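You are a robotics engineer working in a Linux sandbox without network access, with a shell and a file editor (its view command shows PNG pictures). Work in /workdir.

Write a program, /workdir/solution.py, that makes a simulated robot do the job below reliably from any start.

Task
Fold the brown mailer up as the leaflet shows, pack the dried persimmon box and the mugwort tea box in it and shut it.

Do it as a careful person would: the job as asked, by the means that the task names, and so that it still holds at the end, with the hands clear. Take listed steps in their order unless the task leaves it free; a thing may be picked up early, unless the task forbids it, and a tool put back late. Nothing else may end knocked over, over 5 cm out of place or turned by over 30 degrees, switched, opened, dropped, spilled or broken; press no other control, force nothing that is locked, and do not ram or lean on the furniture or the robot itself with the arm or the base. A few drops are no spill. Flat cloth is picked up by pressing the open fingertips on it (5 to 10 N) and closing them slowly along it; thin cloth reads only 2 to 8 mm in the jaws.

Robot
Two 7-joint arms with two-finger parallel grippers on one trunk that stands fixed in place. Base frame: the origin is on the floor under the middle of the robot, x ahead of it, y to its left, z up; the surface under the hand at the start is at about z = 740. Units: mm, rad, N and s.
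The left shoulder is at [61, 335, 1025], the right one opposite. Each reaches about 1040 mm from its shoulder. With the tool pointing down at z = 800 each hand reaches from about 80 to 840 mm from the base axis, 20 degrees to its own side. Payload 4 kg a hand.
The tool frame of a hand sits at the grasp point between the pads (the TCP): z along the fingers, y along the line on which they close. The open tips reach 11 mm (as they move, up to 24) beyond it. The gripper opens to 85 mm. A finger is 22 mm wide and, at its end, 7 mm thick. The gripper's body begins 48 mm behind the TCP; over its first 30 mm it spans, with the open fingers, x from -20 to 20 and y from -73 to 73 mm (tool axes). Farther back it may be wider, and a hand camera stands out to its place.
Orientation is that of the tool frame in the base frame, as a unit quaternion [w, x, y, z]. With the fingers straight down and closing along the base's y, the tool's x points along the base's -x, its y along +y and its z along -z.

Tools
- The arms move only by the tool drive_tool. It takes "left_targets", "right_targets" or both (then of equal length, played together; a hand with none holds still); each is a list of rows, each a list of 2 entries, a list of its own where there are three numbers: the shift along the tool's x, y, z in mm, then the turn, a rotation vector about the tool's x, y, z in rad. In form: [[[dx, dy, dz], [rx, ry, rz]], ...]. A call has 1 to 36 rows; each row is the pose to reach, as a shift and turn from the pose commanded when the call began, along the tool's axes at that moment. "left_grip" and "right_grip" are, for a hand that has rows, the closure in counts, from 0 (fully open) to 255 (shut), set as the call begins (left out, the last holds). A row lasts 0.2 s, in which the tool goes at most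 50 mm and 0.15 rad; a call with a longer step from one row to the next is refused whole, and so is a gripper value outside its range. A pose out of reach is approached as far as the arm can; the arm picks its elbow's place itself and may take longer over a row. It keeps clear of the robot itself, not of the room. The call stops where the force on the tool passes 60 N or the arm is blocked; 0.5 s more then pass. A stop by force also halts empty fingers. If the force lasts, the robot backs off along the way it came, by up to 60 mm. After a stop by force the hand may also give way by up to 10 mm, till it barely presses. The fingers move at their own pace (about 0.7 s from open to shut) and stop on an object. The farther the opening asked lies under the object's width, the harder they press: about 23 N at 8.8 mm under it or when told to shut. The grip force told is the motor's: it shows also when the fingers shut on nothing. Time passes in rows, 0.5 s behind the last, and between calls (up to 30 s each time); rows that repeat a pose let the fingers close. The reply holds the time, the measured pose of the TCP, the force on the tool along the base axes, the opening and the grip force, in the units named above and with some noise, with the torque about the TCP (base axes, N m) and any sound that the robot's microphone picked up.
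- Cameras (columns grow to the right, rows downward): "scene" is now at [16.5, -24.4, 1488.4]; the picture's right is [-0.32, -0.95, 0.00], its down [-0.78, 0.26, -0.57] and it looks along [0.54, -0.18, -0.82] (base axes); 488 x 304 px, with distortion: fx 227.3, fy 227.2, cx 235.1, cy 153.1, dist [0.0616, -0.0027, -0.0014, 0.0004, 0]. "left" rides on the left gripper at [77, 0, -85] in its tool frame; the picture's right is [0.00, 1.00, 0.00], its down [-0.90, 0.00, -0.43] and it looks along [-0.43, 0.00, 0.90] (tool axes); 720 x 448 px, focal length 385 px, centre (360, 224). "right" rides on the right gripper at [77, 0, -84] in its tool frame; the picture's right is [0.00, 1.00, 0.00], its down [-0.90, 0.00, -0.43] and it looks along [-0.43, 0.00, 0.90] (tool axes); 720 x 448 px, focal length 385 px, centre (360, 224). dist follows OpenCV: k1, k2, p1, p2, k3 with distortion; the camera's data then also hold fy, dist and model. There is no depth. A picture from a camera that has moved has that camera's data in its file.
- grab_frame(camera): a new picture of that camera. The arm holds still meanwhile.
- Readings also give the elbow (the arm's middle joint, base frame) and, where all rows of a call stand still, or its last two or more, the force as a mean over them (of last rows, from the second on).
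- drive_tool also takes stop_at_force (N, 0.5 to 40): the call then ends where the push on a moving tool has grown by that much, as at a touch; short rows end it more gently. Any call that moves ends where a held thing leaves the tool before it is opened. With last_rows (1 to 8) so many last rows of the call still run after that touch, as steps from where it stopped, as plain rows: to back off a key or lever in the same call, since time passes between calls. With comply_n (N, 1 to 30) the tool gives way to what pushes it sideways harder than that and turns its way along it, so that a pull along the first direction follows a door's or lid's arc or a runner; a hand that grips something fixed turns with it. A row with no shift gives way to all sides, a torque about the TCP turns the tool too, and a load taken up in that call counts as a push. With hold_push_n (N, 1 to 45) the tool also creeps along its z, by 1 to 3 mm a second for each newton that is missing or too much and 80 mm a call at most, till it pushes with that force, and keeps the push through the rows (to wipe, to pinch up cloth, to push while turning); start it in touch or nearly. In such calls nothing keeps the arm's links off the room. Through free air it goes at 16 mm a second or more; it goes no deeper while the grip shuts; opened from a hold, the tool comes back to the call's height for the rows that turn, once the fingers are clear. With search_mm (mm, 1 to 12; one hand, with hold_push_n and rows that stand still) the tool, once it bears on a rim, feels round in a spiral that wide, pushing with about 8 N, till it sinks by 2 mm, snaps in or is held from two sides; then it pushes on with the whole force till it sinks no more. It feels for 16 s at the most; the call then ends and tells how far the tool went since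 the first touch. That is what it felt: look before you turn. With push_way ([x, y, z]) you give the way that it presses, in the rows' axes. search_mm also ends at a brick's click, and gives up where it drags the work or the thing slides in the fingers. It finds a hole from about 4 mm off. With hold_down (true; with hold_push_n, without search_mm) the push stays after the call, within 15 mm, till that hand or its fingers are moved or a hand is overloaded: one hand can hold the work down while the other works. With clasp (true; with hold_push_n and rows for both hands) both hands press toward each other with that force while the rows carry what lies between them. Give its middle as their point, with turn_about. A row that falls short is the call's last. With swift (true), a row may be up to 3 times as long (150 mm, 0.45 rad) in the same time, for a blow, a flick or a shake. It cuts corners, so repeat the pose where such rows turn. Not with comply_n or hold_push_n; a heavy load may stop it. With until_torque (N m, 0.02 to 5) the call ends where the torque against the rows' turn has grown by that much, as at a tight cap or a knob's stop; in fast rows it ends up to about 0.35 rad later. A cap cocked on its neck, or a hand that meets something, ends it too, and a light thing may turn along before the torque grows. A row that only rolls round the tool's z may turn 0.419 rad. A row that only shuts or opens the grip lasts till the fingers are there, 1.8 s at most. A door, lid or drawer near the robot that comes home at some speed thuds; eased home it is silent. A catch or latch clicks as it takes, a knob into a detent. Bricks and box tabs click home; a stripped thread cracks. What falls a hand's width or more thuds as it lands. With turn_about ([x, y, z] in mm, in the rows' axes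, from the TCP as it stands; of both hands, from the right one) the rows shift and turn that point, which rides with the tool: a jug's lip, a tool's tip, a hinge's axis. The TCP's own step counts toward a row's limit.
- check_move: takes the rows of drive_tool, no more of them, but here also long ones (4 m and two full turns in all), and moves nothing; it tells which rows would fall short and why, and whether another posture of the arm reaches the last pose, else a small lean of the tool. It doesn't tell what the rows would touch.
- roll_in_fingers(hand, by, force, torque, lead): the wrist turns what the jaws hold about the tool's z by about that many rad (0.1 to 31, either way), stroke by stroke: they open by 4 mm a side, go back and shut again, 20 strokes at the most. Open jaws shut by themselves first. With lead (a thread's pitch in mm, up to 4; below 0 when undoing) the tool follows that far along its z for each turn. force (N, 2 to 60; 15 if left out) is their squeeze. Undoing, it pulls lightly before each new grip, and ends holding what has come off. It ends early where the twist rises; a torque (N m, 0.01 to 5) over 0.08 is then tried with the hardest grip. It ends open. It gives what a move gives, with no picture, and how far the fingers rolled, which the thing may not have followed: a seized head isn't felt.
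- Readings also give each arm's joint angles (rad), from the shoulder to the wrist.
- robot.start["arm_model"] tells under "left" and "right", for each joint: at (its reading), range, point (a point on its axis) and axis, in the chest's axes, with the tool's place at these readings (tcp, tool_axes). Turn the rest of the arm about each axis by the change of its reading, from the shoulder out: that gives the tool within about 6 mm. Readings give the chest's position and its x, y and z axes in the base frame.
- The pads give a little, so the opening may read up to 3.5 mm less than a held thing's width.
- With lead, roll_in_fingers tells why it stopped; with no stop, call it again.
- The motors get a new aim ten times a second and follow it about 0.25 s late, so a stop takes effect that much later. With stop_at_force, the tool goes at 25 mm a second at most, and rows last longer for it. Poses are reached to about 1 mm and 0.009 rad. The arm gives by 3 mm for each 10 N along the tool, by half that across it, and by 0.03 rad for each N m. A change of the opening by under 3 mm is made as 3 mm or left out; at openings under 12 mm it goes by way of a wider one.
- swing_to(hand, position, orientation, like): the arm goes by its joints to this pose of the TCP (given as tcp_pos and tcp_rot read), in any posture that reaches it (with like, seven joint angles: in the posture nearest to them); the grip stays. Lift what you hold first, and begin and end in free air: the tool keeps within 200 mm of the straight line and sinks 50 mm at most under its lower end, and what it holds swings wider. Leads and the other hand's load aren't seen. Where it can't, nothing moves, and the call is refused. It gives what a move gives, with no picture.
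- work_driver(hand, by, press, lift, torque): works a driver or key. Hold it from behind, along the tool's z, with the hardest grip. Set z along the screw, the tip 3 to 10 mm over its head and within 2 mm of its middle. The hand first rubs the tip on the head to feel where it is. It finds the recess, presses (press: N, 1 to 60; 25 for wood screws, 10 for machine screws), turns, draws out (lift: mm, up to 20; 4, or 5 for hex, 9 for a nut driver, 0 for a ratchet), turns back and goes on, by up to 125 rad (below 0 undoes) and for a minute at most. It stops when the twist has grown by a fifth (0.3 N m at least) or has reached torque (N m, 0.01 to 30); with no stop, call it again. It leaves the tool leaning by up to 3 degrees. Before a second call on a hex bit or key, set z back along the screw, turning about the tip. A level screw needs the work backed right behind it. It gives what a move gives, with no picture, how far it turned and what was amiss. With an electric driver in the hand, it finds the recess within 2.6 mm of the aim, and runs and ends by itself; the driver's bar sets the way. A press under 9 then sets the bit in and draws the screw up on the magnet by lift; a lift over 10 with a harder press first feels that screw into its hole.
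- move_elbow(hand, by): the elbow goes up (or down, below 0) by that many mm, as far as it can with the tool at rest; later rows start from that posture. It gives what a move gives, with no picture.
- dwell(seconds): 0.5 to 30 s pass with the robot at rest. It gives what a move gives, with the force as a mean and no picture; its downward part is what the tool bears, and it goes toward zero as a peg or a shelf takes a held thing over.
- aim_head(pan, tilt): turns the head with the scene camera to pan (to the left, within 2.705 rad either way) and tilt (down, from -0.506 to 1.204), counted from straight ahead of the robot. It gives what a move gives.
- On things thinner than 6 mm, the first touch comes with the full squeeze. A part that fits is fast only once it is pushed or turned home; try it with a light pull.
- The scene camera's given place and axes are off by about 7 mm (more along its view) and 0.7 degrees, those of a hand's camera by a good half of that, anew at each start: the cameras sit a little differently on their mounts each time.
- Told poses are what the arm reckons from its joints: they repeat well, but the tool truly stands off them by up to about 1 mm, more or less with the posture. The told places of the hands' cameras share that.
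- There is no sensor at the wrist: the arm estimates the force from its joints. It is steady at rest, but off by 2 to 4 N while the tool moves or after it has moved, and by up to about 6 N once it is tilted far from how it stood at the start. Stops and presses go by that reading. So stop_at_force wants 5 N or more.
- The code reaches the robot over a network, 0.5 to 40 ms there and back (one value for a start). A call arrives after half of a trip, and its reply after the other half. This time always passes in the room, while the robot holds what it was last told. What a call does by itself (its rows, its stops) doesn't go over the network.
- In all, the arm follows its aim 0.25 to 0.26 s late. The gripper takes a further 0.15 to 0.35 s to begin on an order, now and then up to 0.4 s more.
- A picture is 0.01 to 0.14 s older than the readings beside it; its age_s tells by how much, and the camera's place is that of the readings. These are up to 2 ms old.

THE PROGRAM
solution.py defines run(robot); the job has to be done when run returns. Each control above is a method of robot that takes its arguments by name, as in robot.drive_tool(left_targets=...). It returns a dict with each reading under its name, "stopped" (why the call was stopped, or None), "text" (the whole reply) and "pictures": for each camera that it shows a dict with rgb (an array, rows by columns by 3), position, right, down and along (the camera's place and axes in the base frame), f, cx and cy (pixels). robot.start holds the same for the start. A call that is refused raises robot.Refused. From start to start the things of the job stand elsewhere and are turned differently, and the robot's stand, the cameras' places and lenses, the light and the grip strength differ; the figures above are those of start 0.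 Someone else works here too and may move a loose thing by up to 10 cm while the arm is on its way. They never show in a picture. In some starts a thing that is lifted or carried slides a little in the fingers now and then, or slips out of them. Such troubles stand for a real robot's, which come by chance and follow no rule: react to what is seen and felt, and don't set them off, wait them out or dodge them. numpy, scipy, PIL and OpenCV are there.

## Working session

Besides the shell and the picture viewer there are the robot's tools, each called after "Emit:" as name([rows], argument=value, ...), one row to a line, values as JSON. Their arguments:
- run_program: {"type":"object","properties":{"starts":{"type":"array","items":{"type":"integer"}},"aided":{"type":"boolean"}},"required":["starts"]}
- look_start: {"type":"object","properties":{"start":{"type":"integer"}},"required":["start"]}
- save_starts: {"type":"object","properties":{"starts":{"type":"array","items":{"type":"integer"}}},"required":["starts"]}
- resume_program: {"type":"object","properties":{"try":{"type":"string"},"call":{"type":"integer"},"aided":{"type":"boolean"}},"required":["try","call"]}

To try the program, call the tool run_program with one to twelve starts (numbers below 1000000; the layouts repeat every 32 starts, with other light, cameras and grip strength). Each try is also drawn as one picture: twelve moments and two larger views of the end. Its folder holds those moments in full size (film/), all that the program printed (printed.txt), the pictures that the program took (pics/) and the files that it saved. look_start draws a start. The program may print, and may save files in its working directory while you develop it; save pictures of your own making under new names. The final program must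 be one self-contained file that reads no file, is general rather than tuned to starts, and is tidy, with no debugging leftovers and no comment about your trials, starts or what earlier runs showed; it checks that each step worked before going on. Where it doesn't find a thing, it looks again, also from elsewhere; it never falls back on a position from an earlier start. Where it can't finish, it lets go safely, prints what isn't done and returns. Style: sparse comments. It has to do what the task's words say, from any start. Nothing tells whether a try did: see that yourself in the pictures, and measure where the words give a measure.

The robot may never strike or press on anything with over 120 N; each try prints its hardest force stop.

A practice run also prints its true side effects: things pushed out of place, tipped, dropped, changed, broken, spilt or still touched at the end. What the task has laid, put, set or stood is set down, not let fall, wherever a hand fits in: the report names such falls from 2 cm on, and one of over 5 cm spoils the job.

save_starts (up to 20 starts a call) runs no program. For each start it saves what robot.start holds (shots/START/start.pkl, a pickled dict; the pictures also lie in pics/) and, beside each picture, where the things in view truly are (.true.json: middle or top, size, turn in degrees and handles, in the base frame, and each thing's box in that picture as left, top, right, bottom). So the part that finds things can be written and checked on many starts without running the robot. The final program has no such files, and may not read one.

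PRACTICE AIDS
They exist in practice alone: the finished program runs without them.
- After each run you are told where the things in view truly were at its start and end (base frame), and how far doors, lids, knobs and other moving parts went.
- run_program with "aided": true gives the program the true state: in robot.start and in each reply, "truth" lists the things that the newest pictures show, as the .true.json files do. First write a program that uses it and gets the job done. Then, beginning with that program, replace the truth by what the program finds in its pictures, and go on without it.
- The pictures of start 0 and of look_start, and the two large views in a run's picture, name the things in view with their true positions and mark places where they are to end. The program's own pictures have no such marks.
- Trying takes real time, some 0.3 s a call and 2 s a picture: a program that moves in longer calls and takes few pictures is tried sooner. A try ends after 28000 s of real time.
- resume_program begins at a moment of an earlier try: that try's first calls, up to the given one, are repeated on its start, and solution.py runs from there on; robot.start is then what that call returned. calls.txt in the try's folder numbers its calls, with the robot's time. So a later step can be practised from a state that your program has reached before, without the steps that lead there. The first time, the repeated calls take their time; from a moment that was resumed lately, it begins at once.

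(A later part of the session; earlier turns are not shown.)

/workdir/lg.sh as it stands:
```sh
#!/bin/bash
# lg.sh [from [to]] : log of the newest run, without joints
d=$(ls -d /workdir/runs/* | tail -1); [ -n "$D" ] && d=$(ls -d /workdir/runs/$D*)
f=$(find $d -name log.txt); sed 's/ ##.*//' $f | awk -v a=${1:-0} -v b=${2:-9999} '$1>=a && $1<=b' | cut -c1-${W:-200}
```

```bash
cd /workdir; ls; cat src/a_core.py src/b_model.py
```

```text
dev
lg.sh
lq.sh
mk.sh
pics
run1.py
run2.py
run3.py
runs
shots
solution.py
src
start0
tmp
"""Folds a roll-end mailer from its flat blank, packs two small boxes in it and shuts it."""
import re

import cv2
import numpy as np
from scipy.spatial.transform import Rotation

LEFT, RIGHT = 1, -1
HAND = {LEFT: 'left', RIGHT: 'right'}


class Failed(Exception):
    pass


# ---------------------------------------------------------------- geometry

def vec(*a):
    return np.array(a, float)


def unit(v):
    return np.asarray(v, float) / np.linalg.norm(v)


def sin(deg):
    return np.sin(np.radians(deg))


def cos(deg):
    return np.cos(np.radians(deg))


def turn(x=0.0, y=0.0, z=0.0):
    """Rotation matrix of a rotation vector given in degrees."""
    return Rotation.from_rotvec([x, y, z], degrees=True).as_matrix()


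def rotvec(R):
    return Rotation.from_matrix(R).as_rotvec()


DOWN = np.diag([-1.0, 1.0, -1.0])


def attitude(side, roll=0.0, tilt=0.0, lean=0.0):
    """Tool down with its camera toward the robot, rolled, then pointed inward by tilt and ahead by lean."""
    return turn(x=-side * tilt) @ turn(y=-lean) @ turn(z=side * roll) @ DOWN


def attitude_angles(side, R):
    """Inverse of attitude, with the roll in the range that the wrist can pass through."""
    x, y, z = Rotation.from_matrix(R @ DOWN).as_euler('XYZ', degrees=True)
    return vec((side * z + 50) % 360 - 50, -side * x, -y)


def tip_reach(opening):
    """How far the fingertips stand beyond the TCP."""
    return np.sqrt(57.5 ** 2 - (opening / 2 - 5.7) ** 2) - 33


def counts(opening):
    return int(np.clip(round(255 * (1 - opening / 85.2)), 0, 255))


class Frame:
    """A place on the table: x toward the lid, y to the left, z up from the table top."""

    def __init__(self, x, y, yaw, z=740.0):
        self.origin, self.yaw, self.R = vec(x, y, z), yaw, turn(z=yaw)

    def point(self, p):
        return self.origin + np.asarray(p, float) @ self.R.T

    def local(self, p):
        return (np.asarray(p, float) - self.origin) @ self.R

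    def pose(self, p, R, tool_point=(0, 0, 0)):
        """The TCP pose that brings a point of the tool to p."""
        return self.point(p - R @ np.asarray(tool_point, float)), self.R @ R

    def tip(self, p, R, opening=0.0):
        return self.pose(vec(*p), R, (0, 0, tip_reach(opening)))

    def low_tip(self, p, R):
        """Like tip for shut fingers, but the height is that of their lowest corner."""
        return self.tip(vec(*p) + [0, 0, 11 * abs(R[2, 0]) + 7.5 * abs(R[2, 1])], R)


# ---------------------------------------------------------------- motion

class Arms:
    """Drives both hands through absolute poses and keeps track of what was commanded."""

    def __init__(self, robot):
        self.robot, self.reply = robot, robot.start
        self.goal = {side: self.pose(side) for side in HAND}

    def read(self, side, name):
        return np.array(self.reply[f'{HAND[side]}_{name}'], float)

    def pose(self, side):
        w, x, y, z = self.read(side, 'tcp_rot')
        return self.read(side, 'tcp_pos'), Rotation.from_quat([x, y, z, w]).as_matrix()

    def lag(self, side):
        """How far something holds the hand off its commanded place."""
        return self.pose(side)[0] - self.goal[side][0]

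    @staticmethod
    def between(side, a, b):
        (p0, R0), (p1, R1) = a, b
        change = rotvec(R0.T @ R1)
        if np.linalg.norm(change) < 0.7:
            return (lambda t: (p0 + t * (p1 - p0), R0 @ Rotation.from_rotvec(t * change).as_matrix()),
                    np.linalg.norm(change))
        a0, a1 = attitude_angles(side, R0), attitude_angles(side, R1)
        at = lambda t: (p0 + t * (p1 - p0), attitude(side, *(a0 + t * (a1 - a0))))
        steps = [np.linalg.norm(rotvec(at(t)[1].T @ at(t + 0.1)[1])) for t in np.arange(10) / 10]
        return at, 10 * max(steps)

    def rows(self, ways, step):
        ways = {side: [self.goal[side], *way] for side, way in ways.items()}
        rows = {side: [] for side in ways}
        for i in range(1, max(map(len, ways.values()))):
            legs = {s: (w[min(i - 1, len(w) - 1)], w[min(i, len(w) - 1)]) for s, w in ways.items()}
            paths = {s: self.between(s, *leg) for s, leg in legs.items()}
            n = max(max(np.linalg.norm(b[0] - a[0]) / step, paths[s][1] / 0.14) for s, (a, b) in legs.items())
            n = max(1, int(np.ceil(n - 1e-6)))
            for side, (at, _) in paths.items():
                rows[side] += [at(k / n) for k in range(1, n + 1)]
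        return rows

    def move(self, ways, step=45.0, opening=None, rest=0):
        """Plays a list of poses for each hand in ways; step is the most mm for a row."""
        rows = {side: r + r[-1:] * rest for side, r in self.rows(ways, step).items()}
        call = {f'{HAND[side]}_grip': counts(mm) for side, mm in (opening or {}).items()}
        aims = {side: rows.get(side, [self.goal[side]]) for side in HAND}
        for side in rows:
            p0, R0 = self.goal[side]
            call[f'{HAND[side]}_targets'] = [[((p - p0) @ R0).tolist(), rotvec(R0.T @ R).tolist()]
                                             for p, R in rows[side][:36]]
            self.goal[side] = rows[side][:36][-1]
        self.reply = self.robot.drive_tool(**call)
        stopped, text = self.reply['stopped'], self.reply['text']
        short = 'out of reach' in text or 'short by' in text
        for side in HAND:
            if stopped or (short and side in rows):
                self.goal[side] = self.pose(side)
        if stopped and 'left the tool' in stopped:
            done = int(re.search(r'row (\d+)', stopped)[1]) - 1
            self.move({side: way[min(done, len(way) - 1):] for side, way in aims.items()}, step)
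        elif stopped or short:
            raise Failed(f'a move was stopped ({stopped})' if stopped else 'a pose is out of reach')
        elif len(rows[next(iter(rows))]) > 36:
            self.move({side: way[36:] for side, way in rows.items()}, step)

    def swing(self, side, pose, wrist):
        """Goes to a pose by the joints, into the posture with the elbow up that the job is done in."""
        x, y, z, w = Rotation.from_matrix(pose[1]).as_quat()
        self.reply = self.robot.swing_to(hand=HAND[side], position=pose[0].tolist(), orientation=[w, x, y, z],
                                         like=[0.1, 0.5, -0.2, 1.6, 0.3, 1.0, wrist])
        self.goal[side] = self.pose(side) if self.reply['stopped'] else pose

    def go(self, side, *way, opening=None, **options):
        return self.move({side: way}, opening=None if opening is None else {side: opening}, **options)

    def grip(self, side, opening):
        self.go(side, self.goal[side], opening=opening)

    def shifted(self, side, by):
        p, R = self.goal[side]
        return p + by, R

    def backed(self, side, mm):
        p, R = self.goal[side]
        return p - mm * R[:, 2], R

    def wait(self, seconds):
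        self.reply = self.robot.dwell(seconds=seconds)


# ---------------------------------------------------------------- the blank

CARD = 2.6
MID = CARD / 2
FLOOR_X, FLOOR_Y, EAR_Y, WING_Y = 59.0, 98.3, 95.0, 87.0
RIM = 65.6
LID_X, TUCK_X, TOP_Y, INNER_Y, EDGE_Y = 122.4, 237.0, 161.3, 168.2, 230.3


def oblong(x0, x1, y0, y1):
    return [(x0, y0), (x1, y0), (x1, y1), (x0, y1)]


def panels():
    """Name: parent, a point on its crease, the crease's axis and its outline, all as the blank lies flat."""
    out = {
        'floor': (None, None, None, oblong(-FLOOR_X, FLOOR_X, -FLOOR_Y, FLOOR_Y)),
        'front': ('floor', (-FLOOR_X, 0), (0, 1, 0), oblong(-121.5, -FLOOR_X, -EAR_Y, EAR_Y)),
        'back': ('floor', (FLOOR_X, 0), (0, -1, 0), oblong(FLOOR_X, LID_X, -EAR_Y, EAR_Y)),
        'lid': ('back', (LID_X, 0), (0, -1, 0), oblong(LID_X, TUCK_X, -WING_Y, WING_Y)),
        'tuck': ('lid', (TUCK_X, 0), (0, -1, 0), [(TUCK_X, -82.5), (272, -82.5), (287, -76), (293.5, -61),
                                                  (293.5, 61), (287, 76), (272, 82.5), (TUCK_X, 82.5)]),
    }
    ear = [(61.5, EAR_Y), (120, EAR_Y), (118, 126), (107, 147.5), (61.5, 147.5)]
    wing = [(124.4, WING_Y), (229, WING_Y), (211, 141.5), (173, 141.5), (152, 128), (137, 115), (127, 100)]
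    for s in HAND:
        for name, parent, y, outline in (
                ('front ear', 'front', EAR_Y, [(-x, y) for x, y in ear[::-1]]),
                ('back ear', 'back', EAR_Y, ear),
                ('wing', 'lid', WING_Y, wing),
                ('outer', 'floor', FLOOR_Y, oblong(-FLOOR_X, FLOOR_X, FLOOR_Y, TOP_Y)),
                ('top', ('outer', s), TOP_Y, oblong(-56, 56, TOP_Y, INNER_Y)),
                ('inner', ('top', s), INNER_Y, [(-56, INNER_Y), (56, INNER_Y), (53, EDGE_Y), (-53, EDGE_Y)])):
            out[name, s] = (parent, (0, s * y), (s, 0, 0), [(a, s * b) for a, b in outline][::s])
    return out


PANELS = panels()


def placed(name, angles):
    """Rotation and shift that take a panel from the flat blank to where these fold angles put it."""
    parent, point, axis, _ = PANELS[name]
    if parent is None:
        return np.eye(3), np.zeros(3)
    R0, t0 = placed(parent, angles)
    R, p = turn(*(vec(*axis) * angles.get(name, 0.0))), vec(*point, MID)
    return R0 @ R, R0 @ (p - R @ p) + t0


def carried(name, angles, p, R=np.eye(3)):
    """A point and an attitude that ride on a panel."""
    Rp, t = placed(name, angles)
    return Rp @ vec(*p) + t, Rp @ R
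```

```bash
cd /workdir; cat src/m_job.py
```

```text
# ---------------------------------------------------------------- the job

class Job:
    def __init__(self, robot):
        self.arms = Arms(robot)
        self.box = self.holds = None

    def vantage(self, side, frame=None):
        return (frame or self.box).tip((-30, side * 205, 195), attitude(side, 180, 25, 15))

    def overhead(self, side, frame=None):
        return (frame or self.box).tip((-40, side * 110, 260), attitude(side, 45, 20))

    def snap(self, side):
        self.arms.reply = dict(self.arms.reply, truth=self.arms.robot.grab_frame(camera=HAND[side])['truth'])
        self.box = true_frame(self.arms.reply)

    def look(self, side, *by_way_of):
        self.arms.go(side, *by_way_of, self.vantage(side), opening=0)
        self.snap(side)

    def survey(self):
        arms = self.arms
        self.box = true_frame(arms.reply)
        place = Frame(*self.box.origin[:2], 0)
        arms.swing(RIGHT, self.overhead(RIGHT, place), 1.5)
        arms.swing(LEFT, self.vantage(LEFT, place), -0.5)
        arms.move({side: [arms.goal[side]] for side in HAND}, opening={LEFT: 0, RIGHT: 0})
        self.snap(LEFT), self.snap(RIGHT)
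        arms.move({LEFT: [self.overhead(LEFT, place)], RIGHT: [self.vantage(RIGHT, place)]})
        self.snap(LEFT), self.snap(RIGHT)

    def press(self, side, x, y, R, give=15.0):
        """Holds the card down with shut fingertips; the arm's give makes the force."""
        self.arms.go(side, self.box.low_tip((x, y, 10), R))
        self.arms.go(side, self.box.low_tip((x, y, CARD - give), R), step=7)

    def let_go(self, side, up=35.0):
        self.arms.go(side, self.arms.shifted(side, (0, 0, up)), step=12)

    def square_up(self, goal):
        """Drags the blank with both hands till its front wall hangs over the table's edge."""
        arms = self.arms

        def tips(box, z):
            return {s: [box.tip((35, s * 165, z), attitude(s, roll))] for s, roll in ((LEFT, 50), (RIGHT, 180))}

        for _ in range(4):
            box = self.box
            if np.linalg.norm(box.origin - goal.origin) < 7 and abs(box.yaw - goal.yaw) < 2.5:
                return
            arms.move({s: tips(box, 50)[s] + tips(box, 9)[s] for s in HAND})
            arms.move(tips(box, -3), step=6)
            far = max(np.linalg.norm(tips(box, 0)[s][0][0] - tips(goal, 0)[s][0][0]) for s in HAND)
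            stops = [Frame(*(box.origin + t * (goal.origin - box.origin))[:2], box.yaw + 1.15 * t * (goal.yaw - box.yaw))
                     for t in np.linspace(0, 1 + 3 / far, int(far // 25) + 2)[1:]]
            arms.move({s: [tips(f, -3)[s][0] for f in stops] for s in HAND}, step=13)
            arms.move(tips(stops[-1], 20), step=12)
            self.box = goal
            self.look(RIGHT)

    def peel(self, side, R, x, crease, radius, angle):
        """Lifts a flat flap by friction: the finger's back pushes on its free edge and follows it round."""
        def at(a, r, z=0.0):
            return self.box.low_tip((x, side * (crease + r * cos(a) + 7.5), z + r * sin(a)), R)

        self.arms.go(side, at(0, radius + 9, 8))
        self.arms.go(side, at(0, radius + 8, -1.5), at(0, radius - 7, -1.0), step=4)
        self.arms.go(side, *(at(a, radius - 7, 0.5) for a in np.linspace(0, angle, int(angle / 5) + 1)[1:]))
        self.arms.go(side, at(angle, radius + 8, 2), step=8)

    def raise_back(self):
        arms, box = self.arms, self.box
        peeling, holding = attitude(RIGHT, 180, lean=10), attitude(LEFT, 20, lean=22)
        arms.move({LEFT: [box.low_tip((192, 45, 50), holding)], RIGHT: [box.low_tip((188, -160, 50), peeling)]})
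        self.press(LEFT, 192, 45, holding)
        self.peel(RIGHT, peeling, 188, WING_Y, 54.5, 75)
        self.let_go(LEFT)

        def wing(back, lid, fold, twist=0.0, depth=0.0):
            angles = {'back': back, 'lid': lid, ('wing', RIGHT): fold}
            R = turn(y=twist) @ attitude(RIGHT, 180, tilt=90)
            return box.tip(*carried(('wing', RIGHT), angles, (190, -123 + depth, MID), R), CARD)

        def through(*knots):
            return [wing(*(vec(*a) + t * (vec(*b) - a))) for a, b in zip(knots, knots[1:]) for t in np.arange(1, 7) / 6]

        holding = attitude(LEFT, 0, lean=44)
        arms.move({LEFT: [box.low_tip((-35, 10, 40), holding)],
                   RIGHT: [box.tip((190, -165, 75), attitude(RIGHT, 180, tilt=30)), wing(0, 0, 33, depth=-35)]},
                  opening={RIGHT: 24})
        self.press(LEFT, -35, 10, holding, 12)
        arms.go(RIGHT, wing(0, 0, 33), step=12)
        arms.grip(RIGHT, 0)
        most = (138, -12, -12, 14)
        arms.go(RIGHT, *through((0, 0, 33, 0), (30, 0, 15, 0), (65, -3, 0, 4), (100, -8, -8, 10), most))
        arms.wait(7)
        arms.go(RIGHT, *through(most, (108, -6, -6, 6), (78, 0, 4, 0)))
        arms.grip(RIGHT, 30)
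        arms.go(RIGHT, arms.backed(RIGHT, 70), step=20)
        self.let_go(LEFT)
        holding = attitude(LEFT, 10, tilt=25)
        arms.go(LEFT, box.low_tip((15, 55, 45), holding))
        self.press(LEFT, 15, 55, holding)
        self.look(RIGHT)

    def raise_front(self):
        arms, box, R = self.arms, self.box, attitude(RIGHT, lean=40)

        def nose(x, z):
            return box.pose(vec(x, -30, z), R, (-11, 0, tip_reach(0)))

        def under(a):
            overlap = 32 - a / 4
            return nose(-FLOOR_X - 62.5 * cos(a) + overlap * cos(50), 62.5 * sin(a) - overlap * sin(50))

        def behind(a, r=43.0):
            return nose(-FLOOR_X - r * cos(a) - MID * sin(a), MID + r * sin(a) - MID * cos(a))

        aside = box.tip((-90, -140, 140), attitude(RIGHT, 30, 5, 10))
        arms.go(RIGHT, aside, nose(-128, 45), nose(-128, 10))
        arms.go(RIGHT, nose(-128, -33), nose(-101, -33), step=20)
        arms.go(RIGHT, *(under(a) for a in range(0, 50, 7)), *(behind(a) for a in range(58, 143, 7)))
        arms.wait(7)
        arms.go(RIGHT, *(behind(a) for a in (120, 100, 80)), nose(-105, 60), step=15)
        self.look(RIGHT, nose(-105, 95), aside)

    def fold_ears(self, side):
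        arms, box = self.arms, self.box
        R = attitude(side, 180, tilt=55)
        arms.go(side, box.tip((-87, side * 190, 90), R))
        for end in (-1, 1):
            def at(inward, out):
                return box.tip((end * (65 - inward), side * (EAR_Y + out + 4.3), 32), R)

            def sweep(a):
                r, corner = (44, -11) if a <= 90 else (np.interp(a, (90, 150), (22, 43)), 11)
                return at(r * sin(a) - MID * cos(a) + corner, r * cos(a) + MID * sin(a))

            arms.go(side, at(-22, 75))
            arms.go(side, at(-22, 42), step=20)
            arms.go(side, *(sweep(a) for a in (*range(0, 161, 10), 167)))
            arms.wait(4)
            arms.go(side, at(34, -15), at(34, 75), step=20)
        self.look(side)

    def lift_flap(self, side):
        R = attitude(side, 180)
        self.arms.go(side, self.box.low_tip((0, side * 246, 50), R))
        self.peel(side, R, 0, 166, 63.3, 60)
        self.look(side)

    def hold_floor(self, side):
        R = attitude(side, 270, tilt=15)
        self.arms.go(side, self.box.low_tip((-8, side * 150, 150), R), self.box.low_tip((-3, side * 70, 85), R),
                     self.box.low_tip((-3, side * 55, 40), R), opening=0)
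        self.press(side, -3, side * 55, R)

    def hold_ears(self, side):
        """Stands the front and back walls up by drawing two ears together and pressing them on the floor."""
        arms, R = self.arms, attitude(side, 270)

        def at(z, opening):
            return self.box.tip((0, side * 97, z), R, opening)

        arms.go(side, self.box.tip((-3, side * 70, 90), attitude(side, 270, 10)), at(90, 0))
        arms.go(side, at(78, 66), opening=66, rest=3)
        arms.go(side, at(61, 66), step=5)
        arms.go(side, at(55, 46), opening=46, step=3, rest=1)
        arms.go(side, at(40, 28), opening=28, step=3, rest=1)
        firm = arms.goal[side]
        self.holds = {True: firm, False: (firm[0] + [0, 0, arms.lag(side)[2] + 1.5], firm[1])}

    def bear(self, side, firmly):
        """A firm hold on the ears leans the walls into the side wall's way; a light one lets the box slide."""
        if self.holds:
            self.arms.go(side, self.holds[firmly], step=3, rest=1)

    def raise_side(self, side):
        """Slips the fingertips under the lifted flap and sweeps the outer wall up."""
        arms, box = self.arms, self.box

        def tip(y, z, tilt):
            return box.tip((0, side * y, z), attitude(side, 180, tilt))

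        def sweep(a):
            r = np.interp(a, (0, 20, 50), (128, 120, 114))
            return tip(FLOOR_Y + r * cos(a), r * sin(a), np.interp(a, (12, 45), (28, 55)))

        arms.go(side, tip(245, 60, 20))
        arms.go(side, tip(243, 40, 20), tip(240, 7, 28), tip(227, 7, 28), step=15)
        arms.go(side, *(sweep(a) for a in np.arange(8, 105, 4)))
        arms.go(side, *(sweep(a) for a in (85, 70, 55, 40)), tip(235, 70, 55))

    def crease_side(self, side):
        """Breaks the first of the two creases at the wall's top: a push close to it, then a flat press on it."""
        arms, box = self.arms, self.box

        def corner(outer, top, inner, tilt, sink=0.0):
            angles = {('outer', side): outer, ('top', side): top, ('inner', side): inner}
            p, _ = carried(('inner', side), angles, (0, side * (INNER_Y + 16), 0))
            return box.pose(p - vec(0, 0, sink), attitude(side, 90, tilt), (11, 0, tip_reach(0)))

        arms.go(side, box.tip((0, side * 235, 65), attitude(side, 90, 55)), corner(22, 5, 20, 62))
        arms.go(side, *(corner(a, 5, 20, np.interp(a, (45, 90), (62, 45))) for a in range(26, 91, 4)))
        arms.go(side, corner(93, 15, 28, 30), corner(93, 35, 32, 12), corner(93, 60, 25, 2, 2), step=3)
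        self.bear(-side, False)
        arms.go(side, corner(93, 85, 5, -3, 6), corner(93, 90, 0, -8, 13), step=3)
        arms.wait(4)
        arms.go(side, corner(90, 60, 20, 0), corner(80, 40, 20, 20), corner(60, 40, 20, 35), corner(35, 30, 20, 50),
                box.tip((0, side * 235, 110), attitude(side, 110, 40)), step=20)
        self.bear(-side, True)
        self.look(side)

    def roll_side(self, side):
        """One finger tucks the inner wall down while the other follows the outer wall; then the jaws squeeze both."""
        arms, box = self.arms, self.box

        def tip(y, z):
            return box.tip((0, side * y, z), attitude(side))

        def pad(y, z, opening, tilt=0.0, roll=0.0):
            return box.pose(vec(0, side * y, z), attitude(side, roll, tilt), (0, -side * opening / 2, tip_reach(opening)))

        arms.go(side, box.tip((0, side * 235, 140), attitude(side, 60, 10)), pad(180, 115, 66, 10, 20),
                pad(160, 90, 66, 10, 15), opening=66)
        arms.go(side, pad(118, 86, 66, 10, 5), pad(98, 85, 66, 10), pad(78, 78, 66, 10), step=8)
        self.bear(-side, False)
        arms.go(side, pad(60, 65, 66, 5), pad(50, 52, 66), step=8)
        for y, z in ((53, 38), (60, 24), (65, 13), (70, 9)):
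            arms.go(side, pad(y, z, 101 - y), opening=101 - y, step=5, rest=1)
        self.unhand(-side)
        arms.go(side, pad(90, 10, 9.5), opening=0, step=2.5, rest=3)
        if arms.read(side, 'opening') > 13:
            raise Failed('the inner wall does not go home')
        arms.go(side, pad(90, 10, 9.5), opening=30, rest=2)
        arms.go(side, tip(95, 80), step=25)
        arms.go(side, tip(91, 80), opening=0, rest=2)
        arms.go(side, tip(91, 70), tip(91, 50), step=4, rest=1)

    def unhand(self, side):
        if self.holds:
            self.arms.go(side, self.box.tip((0, side * 97, 66), attitude(side, 270), 60), opening=60, step=6)
        else:
            self.let_go(side)
        self.holds = None

    def astride_wall(self, side, up=0.0):
        return self.box.tip((-26 - up / 3, side * 94.8, 52 + up), attitude(side, lean=42), 9)

    def steady(self, side):
        """Holds the box by a side wall, with the hand leaning out of the way."""
        arms = self.arms
        arms.go(side, self.box.tip((-45, side * 135, 140), attitude(side, 20, 5, 20)), self.astride_wall(side, 40), opening=32)
        arms.go(side, self.astride_wall(side), step=12)
        arms.grip(side, 0)

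    def release(self, side):
        arms = self.arms
        arms.grip(side, 32)
        arms.go(side, self.astride_wall(side, 40), self.box.tip((-45, side * 135, 140), attitude(side, 20, 5, 20)), step=25)

    def pack(self, side, item, size, level):
        arms, box = self.arms, self.box
        width, height = size[1:]
        R, z = attitude(side, 270), max(5.0, 12.5 - level)

        def at(x, y, h):
            return box.tip((x, side * y, z + h), R, width)

        arms.go(side, item.tip((0, 0, 40), R, width), opening=76)
        arms.go(side, item.tip((0, 0, z), R, width), step=10)
        arms.grip(side, 0)
        arms.go(side, item.tip((0, 0, z + 15), R, width), step=10)
        arms.go(side, at(20, 225, 15), at(-8, 195, 20), at(-8, 178, 76), at(-8, 10, 76), at(2, 10, 60),
                at(2, 10, level + 15), step=30)
        arms.go(side, at(2, 10, level - 1), step=5)
        arms.go(side, arms.goal[side], opening=width + 4, rest=2)
        arms.go(side, at(2, 10, 60), at(-10, 25, 95), step=20)

    def fold_tuck(self, side):
        arms, box = self.arms, self.box

        def pinch(fold, y=57.0, lid=0.0):
            angles = {'back': 90, 'lid': lid, 'tuck': fold}
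            return box.tip(*carried('tuck', angles, (270, side * y, MID), attitude(side, 0, 90)), CARD)

        arms.go(side, box.tip((0, side * 150, 190), attitude(side, 270, 40)), pinch(5, 135, -5), opening=76)
        arms.go(side, pinch(5, lid=-5), step=20)
        arms.go(side, pinch(0), opening=0, step=4, rest=2)
        arms.go(side, *(pinch(a) for a in range(8, 137, 8)))
        arms.wait(6)
        arms.go(side, *(pinch(a) for a in range(128, 79, -8)))
        arms.grip(side, 30)
        arms.go(side, pinch(80, 165), step=25)

    def fold_wing(self, side):
        """Sweeps the wing round with one finger, then pinches it against the lid."""
        arms, box, R = self.arms, self.box, attitude(side, 270, 82)

        def tips(x, y, opening):
            return box.tip((x, side * y, 133), R, opening)

        def sweep(a):
            r, corner = (46, 7) if a <= 90 else (39, 0)
            return tips(FLOOR_X - r * sin(a) + MID * cos(a) + corner + 25, WING_Y + r * cos(a) + MID * sin(a), 50)

        arms.go(side, tips(-10, 185, 50), tips(118, 175, 50), opening=50)
        arms.go(side, tips(118, 133, 50), step=20)
        arms.go(side, *(sweep(a) for a in range(0, 141, 10)))
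        arms.go(side, tips(FLOOR_X - 3, 50, 12), opening=12, rest=2)
        arms.wait(3)
        arms.go(side, tips(FLOOR_X - 8, 55, 50), opening=50, rest=2)
        arms.go(side, tips(FLOOR_X - 12, 90, 50), tips(FLOOR_X - 12, 135, 50), step=15)

    def shut_lid(self, side):
        """One hand's jaws sit astride the tuck's crease and steer it in; the other presses the lid home."""
        arms, box, other = self.arms, self.box, -side

        def astride(lid, tuck, opening, lean=0.0):
            p, _ = carried('tuck', {'back': 90, 'lid': lid, 'tuck': tuck}, (TUCK_X + 34, side * 22, 0))
            return box.pose(p, attitude(side, 270, 0, lean), (0, -side * opening / 2, tip_reach(opening)))

        def on_lid(lid, above=0.0):
            p, _ = carried('lid', {'back': 90, 'lid': lid}, (LID_X + 85, other * 62, 0))
            return box.pose(p + vec(0, 0, above), attitude(other, 270, 25), (11, 0, tip_reach(0)))

        arms.go(side, box.tip((40, side * 170, 235), attitude(side, 270, 40)), box.tip((50, side * 22, 225), attitude(side, 270), 60),
                opening=60)
        arms.go(side, astride(0, 65, 60), step=15)
        arms.go(side, *(astride(0, a, 60) for a in range(70, 125, 6)))
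        arms.go(side, astride(2, 124, 31), opening=31, step=8, rest=2)
        arms.go(side, *(astride(a, 122, 31) for a in range(8, 25, 4)))
        arms.grip(other, 32)
        arms.go(other, arms.backed(other, 45), box.tip((-75, other * 190, 140), attitude(other, 20, 5, 20)))
        arms.go(other, box.tip((-15, other * 200, 150), attitude(other, 270, 25)), opening=0)
        arms.go(side, *(astride(a, 120, 36, (a - 24) * 0.55) for a in range(28, 69, 4)), opening=36)
        arms.go(other, on_lid(68, 25), on_lid(68, 8), on_lid(69), step=20)
        arms.go(side, arms.backed(side, 60), opening=48, step=12)
        arms.go(other, *(on_lid(a) for a in range(72, 91, 2)), on_lid(90, -5), on_lid(90, -10))
        arms.wait(5)
        self.let_go(other, 50)

    def run(self, goal, items):
        arms = self.arms
        self.survey()
        self.square_up(goal)
        self.raise_back()
        self.raise_front()
        self.fold_ears(RIGHT)
        self.let_go(LEFT)
        arms.go(LEFT, self.box.tip((0, 75, 100), attitude(LEFT, 10, 25)), self.box.tip((-30, 190, 170), attitude(LEFT, 40, 25)))
        self.hold_floor(RIGHT)
        self.look(LEFT)
        self.fold_ears(LEFT)
        self.lift_flap(LEFT)
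        self.raise_side(LEFT)
        self.let_go(RIGHT)
        self.hold_ears(RIGHT)
        self.look(LEFT)
        self.crease_side(LEFT)
        self.roll_side(LEFT)
        self.look(RIGHT, self.box.tip((0, -110, 110), attitude(RIGHT, 270), 60), self.box.tip((-20, -190, 170), attitude(RIGHT, 270, 15)))
        self.lift_flap(RIGHT)
        self.raise_side(RIGHT)
        self.crease_side(RIGHT)
        self.roll_side(RIGHT)
        self.finish(items)

    def finish(self, items):
        arms = self.arms
        self.let_go(RIGHT, 50)
        self.look(RIGHT, self.box.tip((-30, -190, 160), attitude(RIGHT, 20, 15)))
        self.steady(RIGHT)
        self.look(LEFT, arms.shifted(LEFT, (0, 0, 30)), self.box.tip((-30, 190, 160), attitude(LEFT, 20, 15)))
        for side, (name, item, size), level in zip((LEFT, RIGHT), items, (CARD, CARD + 20)):
            arms.go(side, item.tip((0, -side * 10, 170), attitude(side, 270)), opening=76)
            self.snap(side)
            self.pack(side, true_item(arms.reply, name), size, level)
            self.look(side, self.box.tip((-30, side * 150, 150), attitude(side, 270, 15)))
            if side == LEFT:
                self.steady(LEFT)
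                self.release(RIGHT)
                self.look(RIGHT)
        self.fold_tuck(RIGHT)
        self.fold_wing(RIGHT)
        self.look(RIGHT, self.box.tip((-10, -190, 150), attitude(RIGHT, 270, 60)))
        self.steady(RIGHT)
        self.release(LEFT)
        self.look(LEFT)
        self.fold_wing(LEFT)
        self.look(LEFT, self.box.tip((-10, 190, 150), attitude(LEFT, 270, 60)))
        self.shut_lid(LEFT)
        arms.move({side: [self.vantage(side)] for side in HAND})
        self.snap(LEFT), self.snap(RIGHT)
```

```bash
cd /workdir; cat dev/hooks.py; cat mk.sh; cat run2.py; echo ----; cat run3.py; echo ----; cat lq.sh
```

```text
# ---- dev hooks
import json
def things(o):
    t=o['truth']
    if isinstance(t,dict): t=t.get('things',t)
    return {x['name'].replace('brown mailer ',''):x for x in t}
def ang(o):
    if 'truth' not in o: return ''
    T=things(o); m=T.get('brown mailer')
    return ' '.join(f"{''.join(w[0] for w in n.split())}={t['now']:.{DEC}f}" for n,t in sorted(T.items()) if 'now' in t and abs(t['now'])>0.9)+(f" M{m['centre']} {m['yaw']+90} {m['tilt']}".replace('.0','') if m else '')
def true_frame(o):
    T=things(o); m=T['brown mailer']; A=[(0,0)]; B=[m['centre'][:2]]
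    flat=lambda *n:all(k in T and abs(T[k]['now'])<3 for k in n)
    for n,p in(('front wall',(-59,0)),('back wall',(59,0)),('left outer wall',(0,98.3)),('right outer wall',(0,-98.3))):
        if n in T: A.append(p); B.append(T[n]['pivot'][:2])
    for n,s in(('left',1),('right',-1)):
        if flat(n+' outer wall',n+' wall top'):
            A.append((0,161.3*s)); B.append(T[n+' wall top']['pivot'][:2])
            if n+' inner wall' in T: A.append((0,168.2*s)); B.append(T[n+' inner wall']['pivot'][:2])
    A=np.array(A,float); B=np.array(B,float)
    if len(A)<3: return Frame(m['centre'][0],m['centre'][1],m['yaw']+90)
    a=(A-A.mean(0))@[1,1j]; c=(B-B.mean(0))@[1,1j]; z=(c*a.conj()).sum(); z/=abs(z)
    t=B.mean(0)@[1,1j]-z*(A.mean(0)@[1,1j]); return Frame(t.real,t.imag,np.degrees(np.angle(z)))
class Logged:
    def __init__(s,r): s.r=r; s.start=r.start; s.Refused=r.Refused; s.n=0; s.job=None; s.f=open('log.txt','w'); s.g=open('goals.txt','w'); s.n=BASE; s.pend=None
    def note(s):
        j=s.job
        if j: s.g.write(json.dumps([s.n,{k:[p.tolist(),R.tolist()] for k,(p,R) in j.arms.goal.items()},[*j.box.origin[:2],j.box.yaw] if j.box else None])+'\n'); s.g.flush()
    def __getattr__(s,name):
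        fn=getattr(s.r,name)
        def call(**k):
            import sys
            s.note()
            o=fn(**k); s.n+=1
            if name=='grab_frame':
                import pickle; j=s.job; pickle.dump(dict(pic=o['pictures'][k['camera']],truth=o.get('truth'),camera=k['camera'],box=[*j.box.origin[:2],j.box.yaw] if j.box else None,angles=dict(getattr(j,'angles',{}))),open(f'v{s.n:03d}.pkl','wb'))
            fr=sys._getframe(1)
            while fr and (fr.f_code.co_name in('move','go','grip','wait','<lambda>','swing','snap')): fr=fr.f_back
            t=f"{s.n} {fr.f_code.co_name[:12]}:{fr.f_lineno} t{o.get('time')}"
            for sd,h in HAND.items():
                if h+'_tcp_pos' not in o or (name=='drive_tool' and h+'_targets' not in k) or name in('grab_frame','check_move'): continue
                w,x,y,z=o[h+'_tcp_rot']; R=Rotation.from_quat([x,y,z,w]).as_matrix(); p=np.array(o[h+'_tcp_pos'])+R[:,2]*tip_reach(max(0,min(85,o[h+'_opening'])))
                F=getattr(s.job,'box',None); p=F.local(p) if F else p
                t+=f" {h[0].upper()}{p.round(1).tolist()} F{np.round(o[h+'_ft_force']).astype(int).tolist()} o{o[h+'_opening']:.0f}/{o[h+'_grip_force']:.0f}".replace(', ',' ')
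            note=' / '.join(l for l in o.get('text','').split('\n') if l and not l.startswith(('time','left_','right_','chest','head')) and 'joints allow' not in l)
            s.f.write(t+' '+ang(o)+' '+note[:260]+' ## '+str(o.get('left_joint angles'))+str(o.get('right_joint angles'))+'\n'); s.f.flush()
            return o
        return call

BASE=0; STATE=None; DEC=0
def begin(robot):
    robot=Logged(robot); j=Job(robot); robot.job=j
    if STATE:
        j.arms.goal={int(k):(np.array(p),np.array(R)) for k,(p,R) in STATE[1].items()}
        if STATE[2]: j.box=Frame(*STATE[2])
    return robot,j
def true_item(o,name):
    t=things(o)[name]; return Frame(*t['centre'][:2],(t['yaw']+180)%180-90)
#!/bin/bash
# mk.sh [TRY CALL] < run.py
cd /workdir; cat src/[a-z]_*.py dev/hooks.py > solution.py
if [ -n "$1" ]; then echo "BASE=$2" >> solution.py; g=$(ls runs/$1*/goals.txt 2>/dev/null); [ -n "$g" ] && echo "STATE=json.loads('''$(grep "^\[$2," $g | tail -1)''')" >> solution.py; fi
cat >> solution.py
def run(robot):
    robot,j=begin(robot); T=things(robot.start)
    P,Q=true_item(robot.start,'dried persimmon box'),true_item(robot.start,'mugwort tea box')
    goal=Frame(555 if Q.origin[0]>720 else 505,np.clip(0,Q.origin[1]+300,P.origin[1]-245),0)
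    try: j.run(goal,[('dried persimmon box',P,(120,55,20)),('mugwort tea box',Q,(100,50,18))])
    except Failed as e: print(e)
    robot.note()
----
def run(robot):
    robot,self=begin(robot); arms=self.arms
    try: self.finish([('dried persimmon box',Frame(678,280,1),(120,55,20)),('mugwort tea box',Frame(679,-375,-1),(100,50,18))])
    except Failed as e: print(e)
    robot.note()
----
#!/bin/bash
W=300 ./lg.sh "$@" | grep -v taken | sed -E "s/ (${X:-[lr]lw|tf})=[^ ]*//g; s/ l=-1 / /; s/ t[0-9.]+ / /; s/, 74[12]\]/]/; s/stopped in row/STOP/; s/; the comm.*//" | cut -c1-230
```

```bash
cd /workdir; ls runs | tail -20; cat lg.sh; ls runs/050_start12; cat runs/050_start12/log.txt | cut -c1-400; grep -n "^\[16[5-9]," runs/049_start12/goals.txt | cut -c1-600
```

```text
036_start4
037_start4
038_start4
039_start4
040_start4
041_start25
041_start3
041_start5
042_start25
043_start25
044_start25
045_start25
046_start25
047_start25
048_start25
049_start12
049_start25
049_start3
049_start5
050_start12
#!/bin/bash
# lg.sh [from [to]] : log of the newest run, without joints
d=$(ls -d /workdir/runs/* | tail -1); [ -n "$D" ] && d=$(ls -d /workdir/runs/$D*)
f=$(find $d -name log.txt); sed 's/ ##.*//' $f | awk -v a=${1:-0} -v b=${2:-9999} '$1>=a && $1<=b' | cut -c1-${W:-200}
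calls.txt
film
film.png
goals.txt
log.txt
pics
printed.txt
solution.py
v170.pkl
168 let_go:277 t352.0 R[0.3 -88.3 100.8] F[0 -1 -1] o0/29 lbe=90 lfe=90 liw=86 low=90 lwt=93 rbe=90 rfe=90 riw=86 rlw=2 row=90 rwt=95 M[517, -2, 742] 3 0  ## [-0.047, 0.96, -1.054, 1.513, 0.873, 1.194, 1.93][0.061, 0.817, -0.768, 1.48, 0.611, 1.093, 2.231]
169 look:257 t357.6 R[-30.5 -205.6 144.9] F[0 0 -4] o0/29 bw=89 fw=89 lbe=90 lfe=90 liw=86 low=90 lwt=93 l=-8 rlw=2 rwt=95 M[517, -2, 742] 3 0  ## [-0.047, 0.96, -1.054, 1.513, 0.873, 1.194, 1.932][-0.353, 0.408, -0.403, 2.053, -0.571, 0.522, 0.459]
170 look:258 tNone bw=89 fw=89 lbe=90 lfe=90 liw=86 low=90 lwt=93 l=-8 rlw=2 rwt=95 M[517, -2, 742] 3 0 taken ## NoneNone
171 steady:492 t364.2 R[-38.9 -93.6 49.9] F[3 0 7] o38/3 fw=89 lbe=90 lfe=90 liw=86 low=90 lwt=93 rbe=90 rfe=90 riw=85 row=90 rwt=94 M[521, -8, 756] -1 12  ## [-0.047, 0.96, -1.054, 1.515, 0.873, 1.194, 1.93][1.606, 1.068, 1.183, 2.382, 0.724, -0.553, 1.422]
172 steady:493 t365.7 R[-26.1 -90.3 40.2] F[0 0 2] o38/13 fw=90 lbe=90 lfe=90 liw=86 low=90 lwt=93 rbe=90 rfe=90 riw=85 row=90 rwt=95 M[505, 2, 745] 8 2 stops so far: 1, the hardest at 73 N / stopped in row 4 (right hand): the force on the tool passed its limit at 73 N (the readings are from after the stop); the commanded pose is now the measured one ## [-0.047, 0.96, -1.054, 1.513, 0.871, 1.194, 
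166:[165, {"1": [[513.1432901974742, 83.44761062034685, 849.2167807552994], [[-0.9988341323729663, -0.04827396821003875, 0.0], [-0.04827396821003875, 0.9988341323729663, 0.0], [0.0, 0.0, -1.0]]], "-1": [[521.5780562223734, -86.21041067861353, 844.2167807552994], [[-0.9989821068497764, -0.04510820539527824, -9.632032429883504e-20], [-0.04510820539527824, 0.9989821068497762, 1.385706556411226e-18], [-3.371554453632262e-20, -1.3886408921714461e-18, -1.0000000000000002]]]}, [517.608534147589, 1.7000147241667563, 2.585387066028991]]
167:[166, {"1": [[513.1432901974742, 83.44761062034685, 849.2167807552994], [[-0.9988341323729663, -0.04827396821003875, 0.0], [-0.04827396821003875, 0.9988341323729663, 0.0], [0.0, 0.0, -1.0]]], "-1": [[521.5780562223734, -86.21041067861353, 814.2167807552994], [[-0.998982106849776, -0.045108205395278225, 0.0], [-0.045108205395278225, 0.998982106849776, 0.0], [0.0, 0.0, -1.0]]]}, [517.608534147589, 1.7000147241667563, 2.585387066028991]]
168:[167, {"1": [[513.1432901974742, 83.44761062034685, 849.2167807552994], [[-0.9988341323729663, -0.04827396821003875, 0.0], [-0.04827396821003875, 0.9988341323729663, 0.0], [0.0, 0.0, -1.0]]], "-1": [[521.5780562223734, -86.21041067861353, 864.2167807552994], [[-0.998982106849776, -0.045108205395278225, 0.0], [-0.045108205395278225, 0.998982106849776, 0.0], [0.0, 0.0, -1.0]]]}, [517.608534147589, 1.7000147241667563, 2.585387066028991]]
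169:[168, {"1": [[513.1432901974742, 83.44761062034685, 849.2167807552994], [[-0.9988341323729663, -0.04827396821003875, 0.0], [-0.04827396821003875, 0.9988341323729663, 0.0], [0.0, 0.0, -1.0]]], "-1": [[491.0707961257088, -214.6029515525561, 956.2000018843216], [[0.9698766271646719, 0.04088191780898915, 0.2401416183753654], [-0.06569913554043368, -0.905385262548231, 0.4194772341256568], [0.23456971600980445, -0.4226182617406995, -0.8754260980655935]]]}, [517.608534147589, 1.7000147241667563, 2.585387066028991]]
170:[169, {"1": [[513.1432901974742, 83.44761062034685, 849.2167807552994], [[-0.9988341323729663, -0.04827396821003875, 0.0], [-0.04827396821003875, 0.9988341323729663, 0.0], [0.0, 0.0, -1.0]]], "-1": [[491.0707961257088, -214.6029515525561, 956.2000018843216], [[0.9698766271646719, 0.04088191780898915, 0.2401416183753654], [-0.06569913554043368, -0.905385262548231, 0.4194772341256568], [0.23456971600980445, -0.4226182617406995, -0.8754260980655935]]]}, [517.608534147589, 1.7000147241667563, 2.585387066028991]]
```

```bash
cd /workdir; D=049_start12 ./lq.sh 158 176; tail -5 runs/050_start12/calls.txt | cut -c1-300; sed -n 164,172p runs/049_start12/calls.txt | cut -c1-200
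```

```text
158 roll_side:469 R[0.1 -77.3 37.7] F[0 0 0] o50/0 lbe=90 lfe=90 liw=86 low=90 lwt=94 rbe=90 rfe=90 riw=32 row=89 rwt=92 M[518, 2] 2 0 
159 roll_side:469 R[-0.2 -80.1 24.1] F[-1 0 2] o42/0 bw=88 lbe=90 lfe=90 liw=86 low=90 lwt=94 rbe=90 rfe=90 riw=41 row=90 rwt=99 M[518, 2] 2 0 
160 roll_side:469 R[0.1 -82.6 12.8] F[0 1 0] o37/0 bw=88 lbe=90 lfe=90 liw=86 low=90 lwt=94 rbe=90 rfe=90 riw=52 row=90 rwt=99 M[518, 2] 2 0 
161 roll_side:469 R[-0.2 -85.2 9.0] F[1 2 -1] o31/0 bw=88 lbe=90 lfe=90 liw=86 low=90 lwt=94 rbe=90 rfe=90 riw=59 row=90 rwt=99 M[518, 2] 2 0 
162 let_go:277 L[-0.4 82.4 85.5] F[0 0 -2] o0/29 bw=88 lbe=90 lfe=90 liw=86 low=90 lwt=93 rbe=90 rfe=90 riw=59 row=90 rwt=99 M[517, 1] 3 0 
163 roll_side:471 R[0.2 -95.0 10.8] F[0 -1 6] o9/36 lbe=90 lfe=90 liw=86 low=90 lwt=93 l=-8 rbe=90 rfe=90 riw=109 row=90 rwt=71 M[518, 3] 3 0 
164 roll_side:474 R[0.0 -95.0 12.6] F[0 0 0] o30/0 lbe=90 lfe=90 liw=86 low=90 lwt=93 l=-8 rbe=90 rfe=90 riw=101 row=90 rwt=79 M[517, 2] 3 0 
165 roll_side:475 R[-0.1 -95.6 80.9] F[0 0 -1] o30/0 lbe=90 lfe=90 liw=86 low=90 lwt=93 rbe=90 rfe=90 riw=101 row=90 rwt=79 M[517, 2] 3 0 
166 roll_side:476 R[-0.5 -88.8 79.6] F[0 -1 -1] o0/29 lbe=90 lfe=90 liw=86 low=90 lwt=93 rbe=90 rfe=90 riw=101 row=90 rwt=79 M[517, 2] 3 0 
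167 roll_side:477 R[0.3 -86.0 58.3] F[-2 0 13] o0/29 lbe=90 lfe=90 liw=86 low=90 lwt=93 rbe=90 rfe=90 riw=85 row=90 rwt=95 M[517, -1] 3 0 heard: click, click
168 let_go:277 R[0.4 -88.5 100.7] F[0 -1 -1] o0/29 lbe=90 lfe=90 liw=86 low=90 lwt=93 rbe=90 rfe=90 riw=86 row=90 rwt=95 M[517, -2] 3 0 
169 look:257 R[-30.2 -205.7 194.8] F[0 0 -4] o0/29 bw=89 fw=89 lbe=90 lfe=90 liw=86 low=90 lwt=93 l=-8 rwt=95 M[517, -2] 3 0 
171 steady:493 R[-25.9 -88.0 79.1] F[1 -1 -2] o0/29 lbe=90 lfe=90 liw=86 low=90 lwt=93 rbe=90 rfe=90 riw=86 row=90 rwt=95 M[517, -2] 3 0 
172 steady:494 R[-24.9 -87.7 71.2] F[-2 -3 17] o0/27 lbe=90 lfe=90 liw=86 low=90 lwt=93 rbe=90 rfe=90 riw=86 row=90 rwt=95 M[517, -2] 3 0 
173 let_go:277 L[-0.1 86.2 134.6] F[1 -1 -1] o0/29 fw=89 liw=86 low=90 lwt=93 l=-8 rbe=90 rfe=90 riw=86 row=90 rwt=95 M[517, -2] 3 0 
174 look:257 L[-30.5 206.1 194.3] F[2 -1 1] o0/29 bw=89 fw=89 lwt=93 l=-8 rbe=90 rfe=90 riw=86 row=90 rwt=95 M[517, -2] 3 0 
176 run:601 L[174.1 263.3 178.8] F[0 1 0] o76/0 bw=89 fw=89 lwt=93 l=-8 rbe=90 rfe=90 riw=86 row=90 rwt=95 M[517, -2] 3 0 
168 352.0 s drive_tool
169 357.6 s drive_tool
170 357.6 s grab_frame
171 364.2 s drive_tool
172 365.7 s drive_tool
164 345.2 s drive_tool
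165 346.5 s drive_tool
166 348.1 s drive_tool
167 350.5 s drive_tool
168 352.0 s drive_tool
169 357.6 s drive_tool
170 357.6 s grab_frame
171 361.3 s drive_tool
172 362.5 s drive_tool
```

```bash
cd /workdir; sed -i 's/grep "^\\\[$2,"/grep "^\\[$(($2-1)),"/' mk.sh; cat mk.sh; ./mk.sh 049_start12 167 < run3.py; tail -8 solution.py | cut -c1-250
```

```text
#!/bin/bash
# mk.sh [TRY CALL] < run.py
cd /workdir; cat src/[a-z]_*.py dev/hooks.py > solution.py
if [ -n "$1" ]; then echo "BASE=$2" >> solution.py; g=$(ls runs/$1*/goals.txt 2>/dev/null); [ -n "$g" ] && echo "STATE=json.loads('''$(grep "^\[$(($2-1))," $g | tail -1)''')" >> solution.py; fi
cat >> solution.py
    t=things(o)[name]; return Frame(*t['centre'][:2],(t['yaw']+180)%180-90)
BASE=167
STATE=json.loads('''[166, {"1": [[513.1432901974742, 83.44761062034685, 849.2167807552994], [[-0.9988341323729663, -0.04827396821003875, 0.0], [-0.04827396821003875, 0.9988341323729663, 0.0], [0.0, 0.0, -1.0]]], "-1": [[521.5780562223734, -86.2104106
def run(robot):
    robot,self=begin(robot); arms=self.arms
    try: self.finish([('dried persimmon box',Frame(678,280,1),(120,55,20)),('mugwort tea box',Frame(679,-375,-1),(100,50,18))])
    except Failed as e: print(e)
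    robot.note()
```

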